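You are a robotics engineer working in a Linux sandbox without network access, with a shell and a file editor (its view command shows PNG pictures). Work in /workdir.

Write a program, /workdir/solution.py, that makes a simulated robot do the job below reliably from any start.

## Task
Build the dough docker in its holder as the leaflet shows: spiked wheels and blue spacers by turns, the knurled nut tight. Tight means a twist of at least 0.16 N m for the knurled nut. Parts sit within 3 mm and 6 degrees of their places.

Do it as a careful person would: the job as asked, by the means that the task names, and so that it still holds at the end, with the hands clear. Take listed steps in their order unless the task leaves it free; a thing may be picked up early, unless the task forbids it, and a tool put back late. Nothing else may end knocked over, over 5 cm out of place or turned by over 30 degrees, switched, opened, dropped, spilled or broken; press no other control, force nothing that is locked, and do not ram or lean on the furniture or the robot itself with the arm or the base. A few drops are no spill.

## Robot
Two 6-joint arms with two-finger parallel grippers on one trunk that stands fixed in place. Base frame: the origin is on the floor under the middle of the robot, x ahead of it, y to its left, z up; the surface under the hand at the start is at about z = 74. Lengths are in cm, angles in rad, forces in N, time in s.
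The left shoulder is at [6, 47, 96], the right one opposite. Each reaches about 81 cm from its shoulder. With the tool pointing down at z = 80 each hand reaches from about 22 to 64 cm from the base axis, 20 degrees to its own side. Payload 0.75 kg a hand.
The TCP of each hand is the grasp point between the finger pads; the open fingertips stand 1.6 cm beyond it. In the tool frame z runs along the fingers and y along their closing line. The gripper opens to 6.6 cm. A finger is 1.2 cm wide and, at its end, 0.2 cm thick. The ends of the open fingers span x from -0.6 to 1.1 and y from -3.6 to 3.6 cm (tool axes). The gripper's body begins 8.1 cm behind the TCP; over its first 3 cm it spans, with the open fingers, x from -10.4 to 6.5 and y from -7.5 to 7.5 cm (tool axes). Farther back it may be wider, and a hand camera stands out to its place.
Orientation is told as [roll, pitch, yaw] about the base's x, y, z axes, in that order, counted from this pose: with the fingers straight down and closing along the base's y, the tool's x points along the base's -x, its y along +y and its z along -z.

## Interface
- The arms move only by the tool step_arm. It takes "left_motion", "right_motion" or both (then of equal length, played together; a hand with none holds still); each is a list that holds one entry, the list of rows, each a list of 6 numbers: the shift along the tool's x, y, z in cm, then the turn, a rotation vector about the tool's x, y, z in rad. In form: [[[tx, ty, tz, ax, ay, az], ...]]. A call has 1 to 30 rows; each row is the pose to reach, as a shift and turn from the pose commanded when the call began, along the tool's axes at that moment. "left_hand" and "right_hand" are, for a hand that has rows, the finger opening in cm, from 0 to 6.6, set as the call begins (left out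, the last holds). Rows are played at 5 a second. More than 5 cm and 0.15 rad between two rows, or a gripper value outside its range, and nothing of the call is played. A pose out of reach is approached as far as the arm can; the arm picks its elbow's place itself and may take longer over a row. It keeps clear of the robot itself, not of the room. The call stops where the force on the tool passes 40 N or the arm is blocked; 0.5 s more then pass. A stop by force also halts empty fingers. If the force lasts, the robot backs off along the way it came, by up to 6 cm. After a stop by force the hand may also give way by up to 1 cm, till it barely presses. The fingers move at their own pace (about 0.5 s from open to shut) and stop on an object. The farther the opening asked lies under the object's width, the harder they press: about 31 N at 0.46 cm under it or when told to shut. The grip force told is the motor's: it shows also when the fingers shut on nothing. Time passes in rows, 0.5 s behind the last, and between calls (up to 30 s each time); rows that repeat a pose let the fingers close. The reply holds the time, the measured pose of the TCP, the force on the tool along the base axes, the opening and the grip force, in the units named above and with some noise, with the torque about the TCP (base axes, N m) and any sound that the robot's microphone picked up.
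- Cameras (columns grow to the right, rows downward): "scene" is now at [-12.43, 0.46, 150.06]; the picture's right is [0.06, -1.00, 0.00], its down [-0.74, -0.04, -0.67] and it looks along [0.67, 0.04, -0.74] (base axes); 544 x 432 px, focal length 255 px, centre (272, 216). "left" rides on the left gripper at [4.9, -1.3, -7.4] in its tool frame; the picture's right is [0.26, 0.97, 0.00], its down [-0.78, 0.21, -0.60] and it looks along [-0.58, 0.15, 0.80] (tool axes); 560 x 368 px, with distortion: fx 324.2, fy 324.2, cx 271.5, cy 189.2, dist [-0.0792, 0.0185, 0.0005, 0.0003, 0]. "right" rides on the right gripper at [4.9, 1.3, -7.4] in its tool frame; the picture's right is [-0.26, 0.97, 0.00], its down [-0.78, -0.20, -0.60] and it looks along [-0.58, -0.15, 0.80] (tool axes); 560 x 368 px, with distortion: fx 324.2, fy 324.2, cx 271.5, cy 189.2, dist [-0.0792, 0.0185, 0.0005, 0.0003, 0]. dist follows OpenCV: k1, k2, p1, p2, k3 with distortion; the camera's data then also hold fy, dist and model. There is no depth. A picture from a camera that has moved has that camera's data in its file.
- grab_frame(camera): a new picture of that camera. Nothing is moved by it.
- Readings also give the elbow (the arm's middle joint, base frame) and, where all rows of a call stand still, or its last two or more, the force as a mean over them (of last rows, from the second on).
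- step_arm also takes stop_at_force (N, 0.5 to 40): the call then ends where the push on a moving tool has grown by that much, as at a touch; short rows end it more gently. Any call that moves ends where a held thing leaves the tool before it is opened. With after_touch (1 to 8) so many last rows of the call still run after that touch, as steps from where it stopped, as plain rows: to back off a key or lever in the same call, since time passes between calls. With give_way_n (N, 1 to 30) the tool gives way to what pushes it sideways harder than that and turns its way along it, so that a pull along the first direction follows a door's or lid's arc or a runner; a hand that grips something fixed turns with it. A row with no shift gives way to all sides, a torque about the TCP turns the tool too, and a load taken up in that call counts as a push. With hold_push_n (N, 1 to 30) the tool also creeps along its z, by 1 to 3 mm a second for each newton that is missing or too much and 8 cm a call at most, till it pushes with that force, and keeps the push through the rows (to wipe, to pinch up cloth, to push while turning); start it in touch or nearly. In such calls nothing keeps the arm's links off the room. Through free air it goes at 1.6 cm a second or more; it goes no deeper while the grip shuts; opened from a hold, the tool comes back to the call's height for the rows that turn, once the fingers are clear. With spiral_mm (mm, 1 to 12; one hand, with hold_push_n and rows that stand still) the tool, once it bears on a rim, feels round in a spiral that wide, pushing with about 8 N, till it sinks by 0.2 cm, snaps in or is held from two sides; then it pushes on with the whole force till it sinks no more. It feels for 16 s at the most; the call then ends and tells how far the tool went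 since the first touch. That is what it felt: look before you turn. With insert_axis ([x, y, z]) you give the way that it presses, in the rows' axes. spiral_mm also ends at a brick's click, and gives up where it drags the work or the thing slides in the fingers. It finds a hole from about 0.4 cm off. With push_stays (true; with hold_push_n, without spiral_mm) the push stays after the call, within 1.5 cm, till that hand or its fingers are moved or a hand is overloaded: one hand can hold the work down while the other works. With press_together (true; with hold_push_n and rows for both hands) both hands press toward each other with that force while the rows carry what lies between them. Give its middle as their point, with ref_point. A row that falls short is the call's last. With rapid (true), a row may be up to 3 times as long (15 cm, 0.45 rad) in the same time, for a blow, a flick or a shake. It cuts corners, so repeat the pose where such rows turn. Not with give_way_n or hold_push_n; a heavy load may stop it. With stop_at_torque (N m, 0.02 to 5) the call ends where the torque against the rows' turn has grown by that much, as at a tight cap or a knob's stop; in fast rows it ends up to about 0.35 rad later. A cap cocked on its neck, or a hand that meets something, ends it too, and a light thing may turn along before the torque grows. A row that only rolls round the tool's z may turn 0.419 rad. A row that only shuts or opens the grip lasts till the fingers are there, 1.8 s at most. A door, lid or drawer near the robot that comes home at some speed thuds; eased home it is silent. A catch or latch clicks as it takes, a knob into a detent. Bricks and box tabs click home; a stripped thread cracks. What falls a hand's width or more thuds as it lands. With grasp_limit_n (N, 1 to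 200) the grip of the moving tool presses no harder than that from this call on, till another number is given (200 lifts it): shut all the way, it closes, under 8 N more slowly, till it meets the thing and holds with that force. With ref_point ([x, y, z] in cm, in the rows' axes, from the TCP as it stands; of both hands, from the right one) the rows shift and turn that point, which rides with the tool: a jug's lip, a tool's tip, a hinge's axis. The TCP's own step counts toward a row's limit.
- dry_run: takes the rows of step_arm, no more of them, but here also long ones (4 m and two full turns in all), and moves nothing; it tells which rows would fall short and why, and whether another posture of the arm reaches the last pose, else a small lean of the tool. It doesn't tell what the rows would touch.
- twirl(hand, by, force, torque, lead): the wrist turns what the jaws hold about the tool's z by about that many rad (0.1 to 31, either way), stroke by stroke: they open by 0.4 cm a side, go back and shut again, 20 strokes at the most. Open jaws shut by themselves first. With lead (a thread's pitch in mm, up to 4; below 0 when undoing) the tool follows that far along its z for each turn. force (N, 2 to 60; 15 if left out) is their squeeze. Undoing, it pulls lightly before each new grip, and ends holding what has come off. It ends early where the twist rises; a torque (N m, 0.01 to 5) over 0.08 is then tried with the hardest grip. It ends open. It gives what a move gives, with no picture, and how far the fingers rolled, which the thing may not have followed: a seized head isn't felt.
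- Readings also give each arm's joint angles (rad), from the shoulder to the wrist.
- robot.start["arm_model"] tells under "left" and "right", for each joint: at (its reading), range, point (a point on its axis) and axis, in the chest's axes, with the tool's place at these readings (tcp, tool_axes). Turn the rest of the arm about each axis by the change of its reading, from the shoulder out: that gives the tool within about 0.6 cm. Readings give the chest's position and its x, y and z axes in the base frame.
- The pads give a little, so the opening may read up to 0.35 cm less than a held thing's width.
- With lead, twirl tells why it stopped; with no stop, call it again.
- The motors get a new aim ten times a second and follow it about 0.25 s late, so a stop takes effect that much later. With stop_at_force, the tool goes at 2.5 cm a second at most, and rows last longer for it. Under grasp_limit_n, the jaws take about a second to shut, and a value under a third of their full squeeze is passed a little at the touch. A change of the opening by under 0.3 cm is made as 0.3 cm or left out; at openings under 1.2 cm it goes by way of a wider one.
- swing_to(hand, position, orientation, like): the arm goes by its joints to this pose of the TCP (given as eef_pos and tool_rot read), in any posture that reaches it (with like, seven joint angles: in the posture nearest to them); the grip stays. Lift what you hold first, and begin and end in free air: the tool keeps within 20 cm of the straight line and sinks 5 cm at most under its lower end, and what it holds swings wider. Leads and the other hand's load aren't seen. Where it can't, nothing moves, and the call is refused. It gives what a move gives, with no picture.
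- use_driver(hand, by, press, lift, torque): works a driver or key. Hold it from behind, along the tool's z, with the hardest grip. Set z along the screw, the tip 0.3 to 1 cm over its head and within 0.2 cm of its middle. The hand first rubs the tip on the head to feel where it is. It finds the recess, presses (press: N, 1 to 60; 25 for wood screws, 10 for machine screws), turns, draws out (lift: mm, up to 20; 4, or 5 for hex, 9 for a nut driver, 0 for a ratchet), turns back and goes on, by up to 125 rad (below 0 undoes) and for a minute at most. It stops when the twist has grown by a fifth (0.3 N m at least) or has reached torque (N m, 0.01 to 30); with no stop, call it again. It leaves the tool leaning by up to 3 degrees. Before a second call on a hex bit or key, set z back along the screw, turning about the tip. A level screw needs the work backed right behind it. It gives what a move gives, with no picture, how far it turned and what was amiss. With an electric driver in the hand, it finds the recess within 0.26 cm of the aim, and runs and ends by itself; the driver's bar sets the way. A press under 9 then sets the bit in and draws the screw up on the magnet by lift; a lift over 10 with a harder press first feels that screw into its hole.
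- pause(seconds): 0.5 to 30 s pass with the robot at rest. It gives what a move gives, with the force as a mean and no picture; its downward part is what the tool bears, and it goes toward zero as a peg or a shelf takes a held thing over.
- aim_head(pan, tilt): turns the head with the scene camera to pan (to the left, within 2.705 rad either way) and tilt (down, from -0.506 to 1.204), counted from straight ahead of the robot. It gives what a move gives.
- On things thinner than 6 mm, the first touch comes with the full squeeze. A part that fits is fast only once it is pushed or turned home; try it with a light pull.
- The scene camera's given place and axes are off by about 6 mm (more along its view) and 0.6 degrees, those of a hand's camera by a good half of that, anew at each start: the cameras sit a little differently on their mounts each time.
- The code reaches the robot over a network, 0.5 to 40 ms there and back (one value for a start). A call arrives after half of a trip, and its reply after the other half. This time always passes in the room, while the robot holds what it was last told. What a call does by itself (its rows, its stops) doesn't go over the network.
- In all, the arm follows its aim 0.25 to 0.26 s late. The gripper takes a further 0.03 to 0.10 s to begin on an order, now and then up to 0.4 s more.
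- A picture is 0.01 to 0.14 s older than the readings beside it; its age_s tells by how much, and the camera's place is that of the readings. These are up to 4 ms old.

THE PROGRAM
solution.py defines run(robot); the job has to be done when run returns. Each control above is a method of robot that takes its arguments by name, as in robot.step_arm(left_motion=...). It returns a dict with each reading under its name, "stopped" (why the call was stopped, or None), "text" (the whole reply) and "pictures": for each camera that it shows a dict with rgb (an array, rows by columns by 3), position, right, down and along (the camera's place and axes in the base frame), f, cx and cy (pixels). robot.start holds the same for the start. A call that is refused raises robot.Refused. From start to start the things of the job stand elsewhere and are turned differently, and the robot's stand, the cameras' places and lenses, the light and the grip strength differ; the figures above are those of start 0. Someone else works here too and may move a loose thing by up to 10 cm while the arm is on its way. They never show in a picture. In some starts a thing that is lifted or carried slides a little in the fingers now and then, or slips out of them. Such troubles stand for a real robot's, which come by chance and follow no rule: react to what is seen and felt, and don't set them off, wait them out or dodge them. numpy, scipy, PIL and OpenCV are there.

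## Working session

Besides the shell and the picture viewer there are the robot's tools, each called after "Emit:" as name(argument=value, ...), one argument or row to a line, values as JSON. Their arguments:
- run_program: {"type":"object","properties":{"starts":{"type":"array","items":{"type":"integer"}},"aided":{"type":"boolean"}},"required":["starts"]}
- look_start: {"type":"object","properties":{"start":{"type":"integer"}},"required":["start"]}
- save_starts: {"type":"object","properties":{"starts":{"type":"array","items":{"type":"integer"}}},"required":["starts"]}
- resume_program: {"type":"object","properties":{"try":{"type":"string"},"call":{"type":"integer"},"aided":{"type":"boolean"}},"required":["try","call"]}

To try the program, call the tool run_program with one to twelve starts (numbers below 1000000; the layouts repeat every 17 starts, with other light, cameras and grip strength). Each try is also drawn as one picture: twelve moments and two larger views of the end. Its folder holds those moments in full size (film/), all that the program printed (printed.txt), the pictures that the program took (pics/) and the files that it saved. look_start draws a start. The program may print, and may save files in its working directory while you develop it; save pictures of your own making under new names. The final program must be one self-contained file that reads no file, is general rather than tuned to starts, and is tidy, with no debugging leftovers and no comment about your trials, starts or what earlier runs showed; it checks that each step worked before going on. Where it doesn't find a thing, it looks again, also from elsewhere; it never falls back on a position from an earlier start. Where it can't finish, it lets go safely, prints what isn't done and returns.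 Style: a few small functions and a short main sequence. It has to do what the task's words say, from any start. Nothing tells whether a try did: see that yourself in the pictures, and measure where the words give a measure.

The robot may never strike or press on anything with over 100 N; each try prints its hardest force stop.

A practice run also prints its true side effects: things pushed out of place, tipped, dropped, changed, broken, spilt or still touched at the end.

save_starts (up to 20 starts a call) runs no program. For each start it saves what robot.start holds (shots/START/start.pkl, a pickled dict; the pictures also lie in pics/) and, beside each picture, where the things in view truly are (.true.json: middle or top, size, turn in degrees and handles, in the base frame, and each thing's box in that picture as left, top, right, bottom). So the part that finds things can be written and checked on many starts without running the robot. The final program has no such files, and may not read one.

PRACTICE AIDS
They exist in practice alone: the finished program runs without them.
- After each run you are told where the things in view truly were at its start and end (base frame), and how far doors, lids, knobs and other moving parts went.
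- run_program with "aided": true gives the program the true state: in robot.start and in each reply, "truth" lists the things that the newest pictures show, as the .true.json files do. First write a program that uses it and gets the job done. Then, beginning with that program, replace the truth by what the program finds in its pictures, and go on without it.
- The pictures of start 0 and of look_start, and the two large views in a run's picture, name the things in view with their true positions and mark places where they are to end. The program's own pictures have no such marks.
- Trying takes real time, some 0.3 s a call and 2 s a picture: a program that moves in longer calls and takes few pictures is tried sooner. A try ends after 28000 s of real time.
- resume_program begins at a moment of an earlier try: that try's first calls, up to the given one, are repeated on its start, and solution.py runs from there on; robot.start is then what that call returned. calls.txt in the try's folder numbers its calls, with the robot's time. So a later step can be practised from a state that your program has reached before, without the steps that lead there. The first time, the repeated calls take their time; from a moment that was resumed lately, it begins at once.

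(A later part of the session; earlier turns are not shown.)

```bash
cd /workdir && cat src/d_arm.py src/e_maps.py src/f_bench.py
```

```text
# ---------------------------------------------------------------- the arms

UPPER_ARM, FOREARM, HAND = np.array([5.955, 0, 30]), 30.0, 19.98
LOWEST = np.array([-3.0, -1.7, 0.3, -3.0, 0.15, -3.03])
HIGHEST = np.array([3.0, 1.215, 3.05, 3.0, 2.17, 3.03])
SPARE = np.array([0.1, 0.04, 0.33, 0.2, 0.15, 0.1])
OPEN = 6.6
# Balls (x, y, z, radius) that enclose the hand, and a finger whose pad lies at y = 0.
HAND_BALLS = np.array([(0, 5.5, -9.2, 2.4), (0, -5.5, -9.2, 2.4), (0, 0, -10, 3.2), (4.7, 1, -8.6, 2.2),
                       (4.7, -1, -8.6, 2.2), (-6, 0, -12.2, 3), (-10, 0, -12.2, 3.2), (0, 0, -15, 4), (0, 0, -20, 4)])
FINGER_BALLS = np.array([(0.3, 0.1, 1.2, 0.55), (0.25, 0.45, 0.2, 0.9), (0.1, 0.9, -1.6, 1.4),
                         (0, 1.5, -4.2, 2.3), (0, 2, -7, 2.3)])


class Arm:
    """An arm with soft, sticky joints whose readings are off by fixed errors.

    Joints are given as they are read; poses as they truly are.
    """

    def __init__(self, robot, side, errors):
        self.robot, self.side = robot, side
        self.sign = 1 if side == "left" else -1
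        self.shoulder = np.array([6, 47 * self.sign, 96.0])
        self.rest = tool((34, 42 * self.sign, TABLE + 27), np.pi - 0.5 * self.sign)
        self.errors = errors  # of the six joints, then of the camera's mount
        self.sag = np.zeros(6)
        self.held = None  # a thing, with its pose in the tool's axes
        self.read(robot.start)
        self.aim = self.forward(self.joints)
        self.mount = inverse(self.aim) @ camera_pose(robot.start["pictures"][side])
        self.mount[:3, 3] = 4.855, -1.29 * self.sign, -7.385

    def links(self, joints):
        """The poses of the elbow and of the TCP."""
        elbow = shift(*self.shoulder) @ turn(z=joints[0]) @ turn(y=joints[1]) @ shift(*UPPER_ARM) @ turn(y=joints[2])
        wrist = elbow @ shift(z=FOREARM) @ turn(z=joints[3]) @ turn(y=joints[4]) @ turn(z=joints[5])
        return elbow, wrist @ shift(z=HAND)

    def forward(self, joints):
        return self.links(joints)[1]

    def backward(self, pose):
        x, y, z = pose[:3, 3] - HAND * pose[:3, 2] - self.shoulder
        upper, kink = norm(UPPER_ARM), np.arctan2(UPPER_ARM[0], UPPER_ARM[2])
        bend = np.arccos(np.clip((x * x + y * y + z * z - upper ** 2 - FOREARM ** 2) / (2 * upper * FOREARM), -1, 1))
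        pitch = np.arctan2(np.hypot(x, y), z) - np.arctan2(FOREARM * np.sin(bend), upper + FOREARM * np.cos(bend))
        wrist = turn(y=-pitch - bend) @ turn(z=-np.arctan2(y, x)) @ pose
        return np.array([np.arctan2(y, x), pitch - kink, bend + kink, np.arctan2(wrist[1, 2], wrist[0, 2]),
                         np.arccos(np.clip(wrist[2, 2], -1, 1)), np.arctan2(wrist[2, 1], -wrist[2, 0])])

    def joints_for(self, pose):
        return self.backward(pose) - self.errors[:6]

    def reaches(self, pose, spare=1.0):
        joints = self.joints_for(pose)
        return (joints > LOWEST + spare * SPARE).all() and (joints < HIGHEST - spare * SPARE).all()

    def eased(self, pose, point):
        """The pose, leaned about a point toward the shoulder as far as the arm's reach asks."""
        axis = np.cross((0, 0, 1), self.shoulder - point)
        for lean in (0, 0.1, 0.2):
            leaned = shift(*point) @ turn(*lean * axis / norm(axis)) @ shift(*-point) @ pose
            if self.reaches(leaned):
                break
        return leaned

    @property
    def pose(self):
        return self.forward(self.joints + self.errors[:6])

    def camera(self, joints, errors):
        return self.forward(joints + errors[:6]) @ self.mount @ moved(errors[6:])

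    def balls(self, joints, opening=None, bare=False):
        """Balls that enclose the forearm, the hand and, unless bare, its load."""
        elbow, pose = self.links(joints + self.errors[:6])
        finger = FINGER_BALLS + (0, (self.opening if opening is None else opening) / 2, 0, 0)
        hand = np.r_[HAND_BALLS, finger, finger * (1, -1, 1, 1)]
        if self.held and not bare:
            kind = self.held.kind
            load = FRAME_BALLS if kind is FRAME else np.array([(0, 0, kind.thickness / 2, kind.radius)])
            hand = np.r_[hand, np.c_[apply(self.held.pose, load[:, :3]), load[:, 3]]]
        forearm = apply(elbow, [(0, 0, z) for z in (0, 8, 16, 24)])
        return np.r_[np.c_[apply(pose, hand[:, :3]), hand[:, 3]], np.c_[forearm, [4] * 4]]

    def path(self, stops):
        """Joint angles through some stops, as far apart as rows may be."""
        path = [stops[0]]
        for stop in stops[1:]:
            fine = [self.forward(joints) for joints in np.linspace(path[-1], stop, 7)]
            steps = np.array([step_between(*pair) for pair in zip(fine, fine[1:])])
            count = 6 * max(norm(steps[:, :3], axis=1).max() / 4.7, norm(steps[:, 3:], axis=1).max() / 0.14)
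            path += list(np.linspace(path[-1], stop, int(count) + 2)[1:])
        return path

    def steadied(self, joints):
        """Like the given joint angles, but such that a frame that hangs from the fingers stays upright."""
        if not (self.held and self.opening < 1.5 and self.held.kind is FRAME):
            return joints
        frame = self.forward(joints) @ self.held.pose
        steady = self.backward(upright(frame[:3, 3], heading(frame)) @ inverse(self.held.pose))
        return np.clip(np.r_[steady[:5], joints[5]], LOWEST, HIGHEST)

    def read(self, reply):
        pose = shift(*reply[self.side + "_eef_pos"])
        pose[:3, :3] = Rotation.from_euler("xyz", reply[self.side + "_tool_rot"]).as_matrix()
        self.joints = self.backward(pose @ turn(y=np.pi))
        self.opening = reply[self.side + "_opening"]
        self.twist = reply[self.side + "_torque"][2]
        self.stopped = reply.get("stopped") or ""

    def look(self):
        picture = self.robot.grab_frame(camera=self.side)["pictures"][self.side]
        return View(picture, self.camera(self.joints, self.errors))

    def friction(self, joints):
        """How far the aim must lead each joint to move it."""
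        reach = norm(self.forward(joints)[:2, 3] - self.shoulder[:2])
        return np.array([4, 2 + 0.15 * reach, 4.5, 1.5, 1.5, 4]) / 1000

    def play(self, aims, opening=None, **options):
        """Plays the aims as rows; tells whether all were played."""
        for first in range(0, len(aims), 30):
            rows = aims[first:first + 30]
            call = {self.side + "_motion": [[step_between(self.aim, pose).tolist() for pose in rows]]}
            if opening is not None:
                call[self.side + "_hand"] = float(opening)
            reply = self.robot.step_arm(**call, **options)
            self.read(reply)
            short = self.stopped or "out of reach" in reply["text"]
            if "measured one" in self.stopped:
                self.aim = self.forward(self.joints)
            else:
                self.aim = self.forward(self.joints - self.sag) if short or "hold_push_n" in options else rows[-1]
            if self.held and self.opening < 0.4:
                self.let_go(OPEN)
                raise Unfinished(f"something slipped out of the {self.side} hand")
            if short:
                return False
        return True

    def grip(self, opening, **options):
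        self.play([self.aim] * 4, opening, **options)

    def let_go(self, opening):
        self.held = None
        self.grip(opening)

    def roll(self, angle, opening=None, pace=0.41, **options):
        """Turns the last joint alone to an angle."""
        by = angle - self.backward(self.aim)[5]
        steps = np.linspace(0, by, int(abs(by) / pace) + 2)
        return self.play([self.aim @ turn(z=step) for step in steps], opening, **options)

    def follow(self, path, opening=None, free=True):
        """Moves through a list of joint angles, leading each joint by its friction.

        In free air, what is left of the lag is taken as the sag of the joints.
        """
        aims, before = [self.aim], self.joints
        for joints in np.clip(path, LOWEST, HIGHEST):
            way = np.sign(joints - before) * (abs(joints - before) > 0.0008)
            lead, before = way * self.friction(joints), joints
            aim = self.forward(joints - self.sag + lead)
            step = step_between(aims[-1], aim)
            aims += [aim] if norm(step[:3]) < 4.9 and norm(step[3:]) < 0.147 else line(aims[-1], aim, 4.5)
        played = self.play(aims[1:] + aims[-1:], opening)
        if played and free:
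            self.sag += (self.joints - joints) * abs(way)
        return played

    def slide(self, goal, opening=None, free=True, pitch=1.5):
        """Moves straight to a pose."""
        return self.follow([self.joints_for(pose) for pose in line(self.pose, goal, pitch)], opening, free)

    def miss(self, goal):
        step = step_between(self.pose, goal)
        return max(norm(step[:3]), 6 * norm(step[3:]))

    def settle(self, goal, within=0.1, tries=4):
        """Moves straight to a pose and corrects till the readings show that it is there."""
        for _ in range(tries):
            if self.miss(goal) < within:
                return True
            self.slide(goal)
        return self.miss(goal) < within

    def sink(self, goal):
        """Comes slowly down to a pose; tells how high over it the hand stays."""
        self.slide(goal, free=False, pitch=0.7)
        return self.pose[2, 3] - goal[2, 3]

    def land(self, goal):
        """As sink, but aims lower for as long as that brings the hand nearer."""
        high, lower = np.inf, 0
        for _ in range(3):
            before, high = high, self.sink(lifted(goal, -lower)) - lower
            if high < 0.15 or high > before - 0.1:
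                break
            lower += min(high, 0.6)
        return high


# ---------------------------------------------------------------- the table from above

CELL, CORNER = 0.25, np.array([12.0, -62.0])
GRID = np.moveaxis(np.mgrid[:300, :496], 0, 2) * CELL + CORNER


def cell(point):
    return tuple(np.clip(np.round((np.asarray(point)[..., :2] - CORNER) / CELL).astype(int),
                         0, np.array(GRID.shape[:2]) - 1).T)


def disc(radius):
    size = 2 * int(radius / CELL) + 1
    return cv2.getStructuringElement(cv2.MORPH_ELLIPSE, (size, size))


class Overhead:
    """A view laid out just over the table, as shares of the colours that things have."""

    def __init__(self, view):
        pixels = view.project(np.dstack([GRID, np.full(GRID.shape[:2], TABLE + 1)]))
        self.seen = sample(1 - view.hidden, pixels) > 0
        light, green, blue = cv2.split(sample(view.colour, pixels))
        smooth = cv2.blur(green, (9, 9)) - 0.3 * cv2.blur(abs(blue), (9, 9))
        self.colours = np.zeros((5, *light.shape), np.float32)
        self.table = self.light = np.zeros_like(self.seen)
        if self.seen.sum() < 100:
            return
        table = self.seen & (smooth >= np.percentile(smooth[self.seen], 75))
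        other = np.clip((np.median(green[table]) - green - 0.025) / 0.05, 0, 1)
        blue = blue - np.median(blue[table])
        around = cv2.medianBlur(np.clip(light * 40, 0, 255).astype(np.uint8), 41) / 40
        self.colours[BLUE] = np.clip((blue - 0.15) / 0.2, 0, 1)
        self.colours[WOOD] = np.clip((-blue - 0.3) / 0.2, 0, 1)
        grey = other * (1 - self.colours[BLUE]) * (1 - self.colours[WOOD])
        self.colours[DARK] = other * np.clip((np.percentile(light[table], 90) + 0.1 - light) / 0.2, 0, 1)
        self.colours[STEEL] = grey * np.clip((light - around + 0.5) / 0.3, 0, 1)
        self.colours[CREAM] = grey * np.clip((light - around) / 0.15, 0, 1)
        self.table = self.seen & (other < 0.5) & (self.colours[BLUE] < 0.5)
        self.light = self.seen & ~self.table & (light > np.median(light[table]) - 0.1)

    def matches(self, kind, least):
        """The places where the kind's patches show, and not around them: (score, pose), best first."""
        reach = int(max(norm(patch[:, :2], axis=1).max() for patch in sum(kind.patches.values(), [])) / CELL) + 8
        coarse = 2 if reach > 30 else 1
        shrink = lambda image: cv2.blur(np.float32(image), (coarse, coarse))[::coarse, ::coarse]
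        images = {colour: shrink(self.colours[colour] * self.seen) for colour in kind.patches}
        scores = np.zeros((len(kind.turns), *shrink(self.seen).shape), np.float32)
        for score, yaw in zip(scores, kind.turns):
            for colour, patches in kind.patches.items():
                shape = np.zeros((2 * reach + 1,) * 2, np.uint8)
                for patch in patches:
                    corners = apply(turn(z=yaw), patch)[:, 1::-1] / CELL + reach
                    cv2.fillConvexPoly(shape, cv2.convexHull(np.int32(corners * 16)), 1, shift=4)
                around = cv2.dilate(shape, disc(1.3)) - cv2.dilate(shape, disc(0.3))
                kernel = shrink(shape) / shrink(shape).sum() - shrink(around) / shrink(around).sum()
                score += cv2.filter2D(images[colour], -1, kernel, borderType=cv2.BORDER_CONSTANT) / len(images)
        best = scores.max(0)
        peaks = np.argwhere((best > least) & (best == cv2.dilate(best, disc(max(kind.radius, 1.5)))))
        found = [(best[i, j], upright([*GRID[i * coarse, j * coarse], TABLE], kind.turns[scores[:, i, j].argmax()]))
                 for i, j in peaks]
        return sorted(found, key=lambda match: -match[0])

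    def share(self, pose, inner, outer):
        """How much of a band round a place is seen to be bare table."""
        distance = norm(GRID - pose[:2, 3], axis=2)
        return self.table[(distance >= inner) & (distance < outer)].mean()


# ---------------------------------------------------------------- the bench and what lies on it

# A way to do something: the poses that an arm goes through, and the width of what it grips.
Option = namedtuple("Option", "cost arm poses width", defaults=(None,))
YAWS = np.radians(range(0, 360, 15))
ROBOT_BASE = Obstacle(shift(-33, 0, 0), (50, 70), 0, 84.0)
ON_TABLE = np.array([1, 1, 0.05, 0.005, 0.005, 0.2])


def footprint(thing):
    """What a thing that lies or stands on the table keeps a hand away from."""
    if thing.kind is HOLDER:
        return [Obstacle(thing.pose, (12.5, 5), 0, TABLE + 1),
                Obstacle(thing.pose @ SOCKET, (0, 0), RING_RADIUS, TABLE + RING_TOP),
                Obstacle(thing.pose @ shift(7.2), (1.25, 2.2), 0, TABLE + 10.9)]
    if thing.kind.radius:
        return [Obstacle(thing.pose, (0, 0), thing.kind.radius, TABLE + thing.kind.thickness)]
    boxes = [(solid.corners.min(0), solid.corners.max(0)) for solid in thing.kind.solids]
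    return [Obstacle(thing.pose @ shift(*(low + high) / 2), (high - low)[:2] / 2, 0, TABLE + high[2])
            for low, high in boxes]


def gap(obstacle, points):
    """How far points lie beside an obstacle."""
    flat = (points[..., :2] - obstacle.pose[:2, 3]) @ obstacle.pose[:2, :2]
    beyond = abs(flat) - obstacle.half
    return norm(np.maximum(beyond, 0), axis=-1) + np.minimum(beyond.max(-1), 0) - obstacle.radius


def overlaps(thing, others, margin=0.0):
    """Whether a thing's outline comes within a margin of any of the others."""
    corners = apply(thing.pose, np.vstack([solid.corners for solid in thing.kind.solids]))
    return any(gap(obstacle, corners).min() < margin for other in others for obstacle in footprint(other))


def wide(width):
    """The opening with which to come at a thing."""
    return min(OPEN, width + 1.8)


class Bench:
    """Both arms, what is known of the table, and how to get about over it."""

    def __init__(self, robot):
        self.robot = robot
        self.state = np.zeros(27)  # the errors of both arms, then the holder's x, y and yaw
        self.doubt = np.diag(np.r_[([0.02] * 3 + [0.05] * 3 + [0.3] * 3 + [0.004] * 3) * 2, 5, 5, 0.3] ** 2)
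        self.left, self.right = Arm(robot, "left", self.state[:12]), Arm(robot, "right", self.state[12:24])
        self.arms = [self.left, self.right]
        self.holder = None
        self.things = []
        self.built = []
        self.bare = np.zeros(GRID.shape[:2], bool)
        self.seen = np.zeros(GRID.shape[:2], bool)
        self.room = 50 - GRID[..., 0]  # how far each place is from the leaflet
        self.whim = np.zeros(6)  # a liking for some postures, so that a step is tried anew in another way
        self.chance = np.random.default_rng(0)

    @property
    def seat(self):
        return self.holder.pose @ SEAT

    def free_arms(self, point):
        """The arms that hold nothing, the nearest to a point first."""
        return sorted((arm for arm in self.arms if not arm.held), key=lambda arm: norm(arm.shoulder - point))

    def loose(self):
        """How many things of each name should be lying on the table."""
        return (Counter(kind.name for kind in ORDER[len(self.built):])
                - Counter(arm.held.kind.name for arm in self.arms if arm.held))

    def lying(self, kind):
        return [thing for thing in self.things if thing.kind.name == kind.name]

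    def inside(self, points):
        """How far points lie within the table top, as far as it has been seen."""
        top = np.zeros(self.bare.shape, np.uint8)
        cv2.fillConvexPoly(top, cv2.convexHull(cv2.findNonZero(cv2.erode(np.uint8(self.bare), disc(1)))), 1)
        return cv2.distanceTransform(top, cv2.DIST_L2, 5)[cell(points)] * CELL

    def other(self, arm):
        return self.right if arm is self.left else self.left

    def obstacles(self, but=()):
        """All that stands in a hand's way but the given things; the holder's fork and the handle in it always do."""
        obstacles = [ROBOT_BASE] + [part for thing in self.things if thing not in but for part in footprint(thing)]
        if self.holder:
            plate, socket, fork = footprint(self.holder)
            handle = Obstacle(self.holder.pose @ shift(4), (7, 0), 1.3, TABLE + 11.4)
            if self.built:
                socket = socket._replace(radius=WHEEL.radius, top=self.seat[2, 3])
            obstacles += [fork] + [handle] * bool(self.built) + [plate, socket] * (self.holder not in but)
        return obstacles

    def clearance(self, balls, obstacles, others):
        """The least gap between some balls and the obstacles, the leaflet or the other arm's balls."""
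        centres, radii = balls[:, :3], balls[:, 3]
        height = centres[:, 2] - TABLE
        beside = np.array([gap(obstacle, centres) for obstacle in obstacles] + [self.room[cell(centres)] + 0.25 * height])
        above = centres[:, 2] - np.array([obstacle.top for obstacle in obstacles] + [TABLE + 27])[:, None]
        gaps = np.hypot(np.maximum(beside, 0), np.maximum(above, 0)) + np.minimum(np.maximum(beside, above), 0)
        apart = norm(centres[:, None] - others[:, :3], axis=2) - others[:, 3]
        return (np.minimum(gaps.min(0), apart.min(1)) - radii).min()

    def choose(self, options, but=()):
        """The cheapest option whose poses are all in reach and clear once an empty other hand is parked, or None."""
        obstacles, ranked = self.obstacles(but), []
        for option in options:
            arm = option.arm
            if all(arm.reaches(pose) for pose in option.poses):
                path = [arm.joints_for(pose) for pose in option.poses]
                strain = np.maximum(0, 3 - np.minimum(path - LOWEST, HIGHEST - np.array(path)) / SPARE).max(0).sum()
                effort = 0.3 * abs(path[0] - arm.joints).max() + 0.3 * strain + self.whim @ np.sin(2 * path[0])
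                ranked.append((option.cost + effort, option, path))
        best, least = None, np.inf
        for cost, option, path in sorted(ranked, key=lambda entry: entry[0]):
            if cost < least:
                balls = np.vstack([option.arm.balls(joints, option.width and wide(option.width)) for joints in path])
                other = self.other(option.arm)
                others = other.balls(other.joints if other.held else other.joints_for(other.rest), bare=other.held in but)
                room = self.clearance(balls, obstacles, others)
                cost += 2 * max(0, 1.2 - room)
                if room > 0 and cost < least:
                    best, least = option._replace(cost=cost), cost
        return best

    def route(self, arm, goal):
        """Joint angles that lead to a pose without touching anything, by a detour if need be."""
        obstacles = self.obstacles() + [Obstacle(np.eye(4), (200, 200), 0, TABLE)]
        start, end, rest = arm.joints, arm.joints_for(goal), arm.joints_for(arm.rest)
        others = self.other(arm).balls(self.other(arm).joints)
        at_ends = min(self.clearance(arm.balls(joints), obstacles, others) for joints in (start, end))
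        lifts = [np.array([0, -lift, 0, 0, 0, 0]) for lift in (0.12, 0.25, 0.4, 0.6)]
        back = arm.joints_for(arm.pose @ shift(z=-8))
        asides = self.chance.normal(0, 0.3, (40, 6))
        detours = ([[]] + [stops for lift in lifts for stops in ([(start + end) / 2 + lift], [start + lift, end + lift])]
                   + [[back, end + lift] for lift in lifts] + [[start + lift, rest, end + lift] for lift in lifts]
                   + [[(start + end) / 2 + aside] for aside in asides])
        tried = []
        for stops in detours:
            path = arm.path(np.clip([start, *stops, end], LOWEST, HIGHEST))
            path = arm.path([start, *map(arm.steadied, path[1:-1]), path[-1]])
            checked = path[1:] + [(one + two) / 2 for one, two in zip(path, path[1:])]
            tried.append((self.clearance(np.vstack([arm.balls(joints) for joints in checked]), obstacles, others), path[1:]))
            if tried[-1][0] >= min(2.5, at_ends - 0.3):
                break
        room, path = max(tried, key=lambda entry: entry[0])
        if room < min(0.7, at_ends - 0.5):
            raise Unfinished(f"no free way for the {arm.side} arm")
        return path

    def travel(self, arm, goal, opening=None):
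        """Takes a hand through free air to a pose, first parking the other if it is empty."""
        if goal is not arm.rest and not self.other(arm).held:
            self.park(self.other(arm))
        for _ in range(3):
            if arm.follow(self.route(arm, goal), opening):
                return
        raise Unfinished(f"the {arm.side} arm was stopped on its way")

    def park(self, arm):
        if arm.miss(arm.rest) > 5:
            self.travel(arm, arm.rest)

    def look(self, arm):
        """A picture by a hand's camera, with the fingers marked as hiding what is behind them."""
        view = arm.look()
        view.hide(finger_solids(arm.opening), arm.pose)
        return view

    def work(self):
        """The solids of the holder and of what stands in it."""
        stack = [Solid(lathed((2.8, COLLAR), (2.8, 0)))] * (len(self.built) > 1)
        return HOLDER.solids + placed(SEAT, FRAME.solids + stack) * bool(self.built)

    def find_holder(self, view, spread):
        """The holder's pose by its plate; what stands on the plate tells which way round it is."""
        solids, fits = self.work(), []
        starts = [pose @ turn(z=yaw) @ shift(along) for _, pose in Overhead(view).matches(HOLDER, 0.3)[:2]
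                  for yaw in (0, np.pi) for along in (0, -1.2, 1.2)]
        for start in starts + ([self.holder.pose] if self.holder else []):
            fit = view.fit(solids, start, spread, (14, 10, 7, 5, 3, 2))
            rest = view.fit([Solid(PLATE)] + solids[1:], fit.pose, [0.03] * 3 + [0.001] * 3, (2,))
            fits.append(fit._replace(support=(fit.support + rest.support) / 2))
        return best_of(fits)

    def hide_known(self, view):
        """Marks what the robot, the holder and the work in it hide in a view."""
        view.hide([Solid(block((15, 17.5), (y, y + 10), (TABLE + 3, 83.5))) for y in range(-70, 70, 10)], np.eye(4))
        view.hide(self.work(), self.holder.pose)

    def note(self, view):
        """Enters the loose things that a view shows, and drops those that have left their place."""
        self.hide_known(view)
        overhead, found = Overhead(view), [self.holder]
        for group in [LYING_FRAMES] * ("frame" in self.loose()) + [[WHEEL], [SPACER], [NUT]]:
            matches = [(score, Thing(kind, pose)) for kind in group for score, pose in overhead.matches(kind, 0.35)[:9]]
            for score, thing in sorted(matches, key=lambda match: -match[0]):
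                kind, pose = thing.kind, thing.pose
                if self.room[cell(pose[:3, 3])] < 1 or overlaps(thing, found, -0.3):
                    continue
                fit = view.fit(kind.solids, pose, ON_TABLE, (5, 3, 2))
                if fit.support > (0.7 if kind.radius else 0.55):
                    found.append(Thing(kind, fit.pose))
                elif score > 0.6 and (not kind.radius or overhead.share(pose, kind.radius + 0.8, kind.radius + 1.4) > 0.9):
                    found.append(thing)
        self.things = found[1:] + [
            old for old in self.things
            if not overlaps(old, [new for new in found if new.kind.name == old.kind.name], 0.5 if old.kind.radius else 50)
            and overhead.share(old.pose, 0, (old.kind.radius or 4) + 1) < 0.97]
        self.bare[overhead.seen] = overhead.table[overhead.seen]
        self.seen |= cv2.erode(np.uint8(overhead.seen), disc(2)) > 0

    def viewpoints(self, arm, point, distance, slant=0.0):
        """Poses from which the camera sees a point in front of the fingers, best at some slant."""
        sight = arm.mount[:3, 3] + distance * np.array([-np.sin(0.43), 0, np.cos(0.43)])
        poses = [(abs(abs(lean - 0.43) - slant), tool(point, yaw, lean) @ shift(*-sight))
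                 for yaw in YAWS for lean in (-0.45, -0.2, 0.1, 0.4, 0.7, 0.95)]
        return [Option(cost, arm, [pose]) for cost, pose in poses if (pose @ arm.mount)[0, 3] > 23]

    def look_at(self, point, distance):
        """Looks at a point with the free hand that is best placed for it."""
        for arm in self.free_arms(point):
            option = self.choose(self.viewpoints(arm, point, distance))
            if option:
                self.travel(arm, option.poses[0], OPEN)
                return self.look(arm)
        return None

    def learn(self, predict, seen, noise):
        """Kalman update of the state by a pose seen in a camera's axes; refuses a wild one."""
        state = self.state.copy()
        for _ in range(3):
            expected = predict(state)
            slopes = np.array([step_between(expected, predict(state + 1e-5 * unit)) for unit in np.eye(27)]).T / 1e-5
            miss = step_between(expected, seen) + slopes @ (state - self.state)
            weight = inverse(slopes @ self.doubt @ slopes.T + noise)
            gain = self.doubt @ slopes.T @ weight
            state = self.state + gain @ miss
        if miss @ weight @ miss > 40:
            return False
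        self.state[:] = state
        self.doubt -= gain @ slopes @ self.doubt
        return True

    def errors_in(self, state, arm):
        return state[:12] if arm is self.left else state[12:24]

    def learn_mount(self, arm):
        """Finds how the camera sits on its mount, from the outline of the fingers."""
        view = arm.look()
        fits = [view.fit(finger_solids(arm.opening), arm.pose @ shift(*offset), [0.4] * 3 + [0.008] * 3, (24, 16, 10, 6, 3, 2))
                for offset in block(*[(-0.3, 0, 0.3)] * 3)]
        fit = best_of(fits)
        return fit.support > 0.85 and self.learn(
            lambda state: inverse(arm.mount @ moved(self.errors_in(state, arm)[6:])), inverse(view.pose) @ fit.pose,
            fit.covariance + np.diag([0.01] * 3 + [0.004] * 3) ** 2)

    def learn_from_holder(self, arm, view):
        """Learns the arm's errors and the holder's place from a view of the holder."""
        fit = self.find_holder(view, [1.5] * 3 + [0.06] * 3)
        fit = fit.support > 0.6 and view.fit(self.work(), fit.pose, [3] * 3 + [0.1] * 3, (4, 3, 2))
        if not fit or fit.support < 0.7 or np.trace(fit.covariance[:3, :3]) > 0.1:
            return False

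        def predict(state):
            camera = arm.camera(arm.joints, self.errors_in(state, arm))
            return inverse(camera) @ upright((*state[24:26], TABLE), state[26])

        seen, noise = inverse(view.pose) @ fit.pose, fit.covariance + np.diag([0.12] * 3 + [0.003] * 3) ** 2
        if not self.learn(predict, seen, noise):
            self.holder_moved(fit.pose)
            if not self.learn(predict, seen, noise):
                return False
        view.pose = arm.camera(arm.joints, arm.errors)
        self.holder = Thing(HOLDER, upright((*self.state[24:26], TABLE), self.state[26]))
        return True

    def holder_moved(self, pose):
        self.holder = Thing(HOLDER, pose)
        self.state[24:] = *pose[:2, 3], heading(pose)
        self.doubt[24:], self.doubt[:, 24:] = 0, 0
        self.doubt[24:, 24:] = np.diag([5, 5, 0.3]) ** 2
```

```bash
cd /workdir && cat src/g_survey.py src/h_pick.py src/i_holder.py src/j_tip.py
```

```text
# ---------------------------------------------------------------- getting to know the bench

def learn_mounts(bench):
    """Looks at each hand's fingers against the table, from its rest or from further in."""
    for arm in bench.arms:
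        for inward in (0, 8, 16):
            bench.travel(arm, shift(y=-inward * arm.sign) @ arm.rest, OPEN)
            if bench.learn_mount(arm):
                break


def head_view(bench):
    for arm in bench.arms:
        bench.park(arm)
    picture = bench.robot.grab_frame(camera="scene")["pictures"]["scene"]
    return View(picture, camera_pose(picture))


def find_leaflet(bench, view):
    """Keeps the hands from the wide light patches in the far half of the table."""
    light = np.uint8(Overhead(view).light & (GRID[..., 0] > 45) & (abs(GRID[..., 1]) < 45))
    light = cv2.morphologyEx(light, cv2.MORPH_OPEN, disc(0.5))
    outlines = cv2.findContours(light, cv2.RETR_EXTERNAL, cv2.CHAIN_APPROX_SIMPLE)[0]
    free = np.ones_like(light)
    for outline in outlines:
        if cv2.contourArea(outline) * CELL ** 2 > 80:
            cv2.fillConvexPoly(free, cv2.convexHull(outline), 0)
    outside, inside = (cv2.distanceTransform(side, cv2.DIST_L2, 5) * CELL for side in (free, 1 - free))
    bench.room = np.minimum(outside, 50) - inside


def locate_holder(bench):
    """Finds the holder with the head's camera, turning the head if need be; gives that view."""
    for pan, tilt in ((0, 0.9), (0.15, 1.0), (-0.15, 0.8), (0, 0.7)):
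        view = head_view(bench)
        fit = bench.find_holder(view, [2, 2, 0.3, 0.01, 0.01, 0.1])
        if fit.support > 0.5:
            bench.holder_moved(upright((*fit.pose[:2, 3], TABLE), heading(fit.pose)))
            return view
        bench.robot.aim_head(pan=pan, tilt=tilt)
    raise Unfinished("the holder is not to be seen")


def calibrate(bench, arm, count):
    """Learns an arm's errors and the holder's place from some views of the holder, in unlike postures."""
    used, failed = [], 0
    while len(used) - failed < count:
        options = [option._replace(cost=option.cost + sum(3 * np.exp(-norm(arm.joints_for(option.poses[0]) - joints))
                                                          for joints in used))
                   for option in bench.viewpoints(arm, bench.holder.pose[:3, 3], 33)]
        option = bench.choose(options)
        if option is None or failed == 5:
            raise Unfinished(f"the {arm.side} camera does not find the holder")
        bench.travel(arm, option.poses[0], OPEN)
        used.append(arm.joints)
        view = bench.look(arm)
        if bench.learn_from_holder(arm, view):
            bench.note(view)
        elif (failed := failed + 1) % 2 == 0:
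            locate_holder(bench)


def search(bench):
    """Looks over the table, where it is least seen, till all the loose things are known; tells whether they are."""
    def complete():
        return not bench.loose() - Counter(thing.kind.name for thing in bench.things)

    area = (GRID[..., 0] > 18) & (GRID[..., 0] < 72) & (abs(GRID[..., 1]) < 52) & (bench.room > 1)
    area &= gap(footprint(bench.holder)[0], GRID) > 3
    for distance in (30, 26):
        while not complete():
            unseen = cv2.blur(np.float32(area & ~bench.seen), (61, 61)) * (area & ~bench.seen)
            unseen /= 1 + (GRID[..., 1] / 30) ** 2
            if unseen.max() < 0.02:
                break
            spot = GRID.reshape(-1, 2)[unseen.argmax()]
            view = bench.look_at(np.r_[spot, TABLE], distance)
            if view:
                bench.note(view)
            bench.seen |= norm(GRID - spot, axis=2) < 6
        bench.seen[:] = False
    return complete()


def survey(bench):
    learn_mounts(bench)
    view = locate_holder(bench)
    find_leaflet(bench, view)
    bench.note(view)
    for arm in bench.arms:
        calibrate(bench, arm, 3)
    search(bench)


# ---------------------------------------------------------------- picking up and putting down

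PAD_X, HOVER = 0.3, shift(z=-4.5)
LEANS = (0, 0.2, 0.45, 0.65, -0.3)
FAR_LEANS = (0, 0.3, -0.3, 0.6, -0.6, -0.75, -0.9)


def table_grip(point, yaw, lean, pad_x=PAD_X):
    """The tool pose whose pads lie over a point of the table, with the fingertips just clear of it."""
    height = 0.12 + 0.5 * abs(np.sin(lean)) + 0.55 * np.cos(lean)
    return tool(point + (0, 0, height), yaw, lean) @ shift(-pad_x, 0, -1.1)


def part_grips(thing, ways):
    """The grips on a round part for some (cost, arm, lean); on a wheel each finger lies between two spikes."""
    yaws = heading(thing.pose) + (YAWS[1::2] if thing.kind is WHEEL else YAWS)
    return [Option(cost, arm, [grip @ HOVER, grip], 2 * thing.kind.radius)
            for cost, arm, lean in ways for yaw in yaws for grip in [table_grip(thing.pose[:3, 3], yaw, lean)]]


def withdraw(arm, width):
    """Lets go and backs out along the fingers."""
    arm.let_go(wide(width))
    arm.slide(arm.pose @ HOVER)


def shut_on(arm, width, **options):
    """Shuts the fingers; unless they meet that width, the hand backs out again."""
    arm.grip(0, **options)
    if not width - 0.55 < arm.opening < width + 0.2:
        withdraw(arm, width)
        raise Unfinished("the fingers did not get hold")


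def take(arm, grip, width):
    for short in (2.8, 1.6):
        arm.slide(grip @ shift(z=-short), wide(width))
    arm.land(grip)
    shut_on(arm, width)


def measure(bench, arm, thing):
    """Looks at a thing from close by and gives it as it lies now."""
    view = bench.look(arm)
    bench.note(view)
    near = [(norm(other.pose[:2, 3] - thing.pose[:2, 3]), other) for other in bench.things
            if other.kind.name == thing.kind.name]
    distance, found = min(near, key=lambda entry: entry[0], default=(np.inf, None))
    if distance < 3:
        fit = view.seek(found.kind.solids, found.pose, [0.6, 0.6, 0.4, 0.005, 0.005, 0.1], 1.0, (8, 5, 3, 2))
        if fit.support > (0.65 if found.kind.radius else 0.45):
            found.pose = fit.pose
            return found
        bench.things.remove(found)
    raise Unfinished(f"the {thing.kind.name} is not where it was")


def easiest(bench, things, grips):
    """Of some things, the one that has the best of all grips(thing), or None."""
    found = [(option.cost, thing) for thing in things if (option := bench.choose(grips(thing), but=[thing]))]
    return min(found, key=lambda entry: entry[0], default=(0, None))[1]


def pick(bench, thing, grips):
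    """Takes a thing up by the best of grips(thing), each a pose to look from and one to grip at; gives the arm."""
    for _ in range(3):
        option = thing and bench.choose(grips(thing), but=[thing])
        if option is None:
            break
        arm = option.arm
        bench.travel(arm, option.poses[0], OPEN)
        thing = measure(bench, arm, thing)
        option = bench.choose([one for one in grips(thing) if one.arm is arm and arm.miss(one.poses[0]) < 2.5], [thing])
        if option:
            take(arm, option.poses[1], option.width)
            bench.things.remove(thing)
            pose = inverse(arm.pose) @ thing.pose
            arm.held = Thing(thing.kind, pose) if thing.kind.radius else Thing(FRAME, pose @ thing.kind.lying)
            arm.slide(lifted(arm.pose, 5))
            return arm
    raise Unfinished("found no way to grip the next thing")


def put_down(bench, arm, toward, avoid=()):
    """Lays what a hand holds on a free spot of the table, well in reach of the arm toward."""
    kind, held = arm.held.kind, arm.held.pose
    spots = GRID[::12, ::12].reshape(-1, 2)
    obstacles = bench.obstacles() + [footprint(thing)[0] for thing in avoid]
    room = np.min([gap(obstacle, spots) for obstacle in obstacles] + [bench.room[cell(spots)] - 4], axis=0)
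    free = np.minimum(room, bench.inside(spots)) > (kind.radius or 8) + 3
    costs = 0.3 * np.maximum(norm(spots - toward.shoulder[:2], axis=1) - 52, 0) + 0.05 * norm(spots - arm.pose[:2, 3], axis=1)
    costs += 0.5 * np.maximum(29 - spots[:, 0], 0)
    rests = [np.eye(4)] if kind.radius else [frame.lying for frame in LYING_FRAMES] + [shift(-8, 0, -FOOT)]
    poses = [(cost, upright((*spot, TABLE), yaw) @ rest @ inverse(held))
             for cost, spot in zip(costs[free], spots[free]) for yaw in YAWS[::2] for rest in rests]
    option = bench.choose([Option(cost, arm, [lifted(pose, 5), lifted(pose, 2)]) for cost, pose in poses if pose[2, 2] < -0.6])
    if option is None:
        raise Unfinished(f"no free spot for the {kind.name}")
    bench.travel(arm, option.poses[0])
    arm.land(lifted(option.poses[0], -4.9))
    place = arm.pose @ held
    withdraw(arm, arm.opening)
    bench.things += [Thing(kind, upright((*place[:2, 3], TABLE), heading(place)))] * bool(kind.radius)


def move_part(bench, things, toward=None, avoid=()):
    """Carries one of some round parts to a better spot, with whichever hand can."""
    def grips(thing):
        return part_grips(thing, [(abs(lean), arm, lean) for arm in bench.arms if not arm.held for lean in FAR_LEANS])

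    arm = pick(bench, easiest(bench, things, grips), grips)
    put_down(bench, arm, toward or arm, avoid)


# ---------------------------------------------------------------- bringing the holder in reach

# The tool's poses, in the frame's axes, for holding the axle's top with the closing line along the handle.
# They lean such that the hand's camera sees the frame's foot.
TOP_GRIPS = [tool((0, 0, -2.3), yaw, 0.2) @ shift(-PAD_X, 0, -0.3) for yaw in (np.pi / 2, -np.pi / 2)]


def straight_down(arm, point, roll=0.0):
    """The tool pose that points down at a point with the last joint at roll."""
    way = point - arm.shoulder
    pose = tool(point, np.arctan2(way[1], way[0]) + np.pi)
    return pose @ turn(z=roll - arm.joints_for(pose)[5])


def suits(bench, taker, holder, spare):
    """Whether, with the holder there, one arm can set the frame in and either arm can turn the nut."""
    seat = holder @ SEAT
    return (any(arm.reaches(straight_down(arm, seat[:3, 3] + (0, 0, 1.8)), spare) for arm in bench.arms)
            and any(taker.reaches(seat @ grip, spare) and taker.reaches(lifted(seat @ grip, 4.5), spare)
                    for grip in TOP_GRIPS))


def trail(holder, way, length):
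    """The holder on its way when it is pulled by its ring: it swings round as a trailer of some length does."""
    count, poses = int(norm(way) / 2) + 1, [holder @ SOCKET]
    for _ in range(count):
        front = poses[-1][:3, 3] + way / count
        tail = apply(poses[-1], (length, 0, 0)) - front
        poses.append(upright(front, np.arctan2(tail[1], tail[0])))
    return [Thing(HOLDER, pose @ inverse(SOCKET)) for pose in poses[1:]]


def plan_pull(bench, taker):
    """The least troublesome pull that makes the holder suit: its way, its sweep, and the things in that."""
    plans, socket = [], (bench.holder.pose @ SOCKET)[:3, 3]
    for way in block(range(-30, 11, 2), range(-24, 25, 2), [0]):
        trails = [trail(bench.holder.pose, way, length) for length in (16, 40)]
        if all(suits(bench, taker, holders[-1].pose, 1.8) for holders in trails):
            sweep = sum(trails, [])
            corners = np.vstack([apply(holder.pose, PLATE) for holder in sweep])
            margin = min(bench.room[cell(corners)].min(), bench.inside(corners).min(), gap(ROBOT_BASE, corners).min() - 3)
            blockers = [thing for thing in bench.things if overlaps(thing, sweep, 0.7)]
            shoulders = np.array([arm.shoulder[:2] for arm in bench.arms if norm(socket + way - arm.shoulder) < 69])
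            relays = sum(norm(shoulders - thing.pose[:2, 3], axis=1).min() > 66 for thing in bench.things if thing.kind.radius)
            cost = norm(way) + 5 * relays + sum(6 if thing.kind.radius else 40 for thing in blockers) + 20 * max(0, 2 - margin)
            plans.append((cost, way, sweep, blockers))
    if not plans:
        raise Unfinished("the holder cannot be brought in reach")
    return min(plans, key=lambda plan: plan[0])[1:]


def ring_grips(bench, way):
    """Ways to take the holder by its ring and pull it, best along the closing line."""
    point = (bench.holder.pose @ SOCKET)[:3, 3] + (0, 0, 1.3)
    grips = [(abs(lean) + 2 * abs(np.cos(yaw - np.arctan2(way[1], way[0]))), table_grip(point, yaw, lean))
             for yaw in YAWS for lean in FAR_LEANS]
    return [Option(cost, arm, [grip @ shift(z=-9), grip, shift(*way) @ grip], 2 * RING_RADIUS)
            for cost, grip in grips for arm in bench.free_arms(point)]


def pull(bench, way):
    """Pulls the holder some way by its ring, taking some weight off it, and finds it again."""
    option = bench.choose(ring_grips(bench, way), but=[bench.holder])
    if option is None:
        raise Unfinished("no way to grip the holder")
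    arm, (hover, grip, _) = option.arm, option.poses
    bench.travel(arm, hover, OPEN)
    fit = bench.look(arm).seek(HOLDER.solids, bench.holder.pose, [0.6, 0.6, 0.4, 0.01, 0.01, 0.03], 1.0)
    if fit.support < 0.55:
        raise Unfinished("the holder is not where it was")
    grip = shift(*(fit.pose @ SOCKET - bench.holder.pose @ SOCKET)[:3, 3]) @ grip
    take(arm, grip, option.width)
    start, gone, lead = lifted(arm.pose, 2), 0 * way, 2 * way / norm(way)
    for _ in range(3):
        poses = line(shift(*gone) @ start, shift(*way + lead) @ start, 0.7)
        free = arm.follow([arm.joints_for(pose) for pose in poses], free=False)
        gone = (arm.pose - start)[:3, 3] * (1, 1, 0)
        if not free or norm(way - gone) < 1:
            break
        lead += (way - gone) / max(1, norm(way - gone) / 2)
    arm.slide(shift(*gone) @ lifted(start, -2), free=False)
    withdraw(arm, option.width)
    bench.holder_moved(trail(bench.holder.pose, gone, 20)[-1].pose)
    calibrate(bench, arm, 1)


def bring_holder(bench, taker):
    """Pulls the holder to where the arms can do their work, first clearing its way."""
    for _ in range(12):
        if suits(bench, taker, bench.holder.pose, 1.25):
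            return
        way, sweep, blockers = plan_pull(bench, taker)
        if any(thing.kind.radius for thing in blockers):
            move_part(bench, [thing for thing in blockers if thing.kind.radius], avoid=sweep)
        else:
            pull(bench, way / np.ceil(norm(way) / 10))
    raise Unfinished("the holder did not come in reach")


# ---------------------------------------------------------------- finding the axle's tip

def beside(arm, pose, tip):
    """Two poses, turned as a given one, in which the camera sees the tip on either side of the fingers."""
    seen = apply(inverse(pose), tip)
    return [arm.eased(pose @ shift(*seen - (x, y * arm.sign, 5.6)), tip) for x, y in ((1.8, 4.7), (1, -4.6))]


def tip_scores(view, tip):
    """How much each pixel looks like the axle's end: an even grey disc with a darker or greener rim."""
    def around(points):
        steps = view.project(tip + points) - view.project(tip)
        return np.array([cv2.warpAffine(view.colour, np.c_[np.eye(2), -step], view.hidden.shape[::-1]) for step in steps])

    face, rim = around(np.r_[ring(0.2, 0, 16), ring(0.08, 0, 4)]), around(ring(0.37, -0.05, 16))
    rise = rim - face[:16]
    edge = np.clip(np.maximum(-8 * rise[..., 0], 30 * rise[..., 1]), 0, 1).mean(0)
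    tint = np.maximum(abs(face.mean(0)[..., 1:]) - (0.08, 0.2), 0).sum(-1)
    return np.float32(edge - 6 * face[..., 0].std(0) - 4 * tint) * (view.hidden == 0)


def find_tip(views, guess, reach):
    """The point near a guess at which all the views best show the axle's end, and how well they do."""
    scores = [tip_scores(view, guess) for view in views]
    for halves, count in ((reach, int(30 * max(reach))), ([0.1] * 3, 11)):
        points = guess + block(*[np.linspace(-half, half, count) for half in halves]).reshape(count, -1, 3)
        found = np.mean([sample(score, view.project(points)) for score, view in zip(scores, views)], axis=0)
        guess = points.reshape(-1, 3)[found.argmax()]
    return guess, found.max()


def sight_tip(bench, arm, poses, guess, reach):
    """Looks at the tip from two poses beside it; gives its place and the last view."""
    bench.travel(arm, poses[0])
    views = [bench.look(arm)]
    arm.slide(poses[1], pitch=3)
    views.append(bench.look(arm))
    tip, score = find_tip(views, guess, reach)
    if score < 0.55:
        raise Unfinished("the axle's tip is not where it should be")
    return tip, views[1]
```

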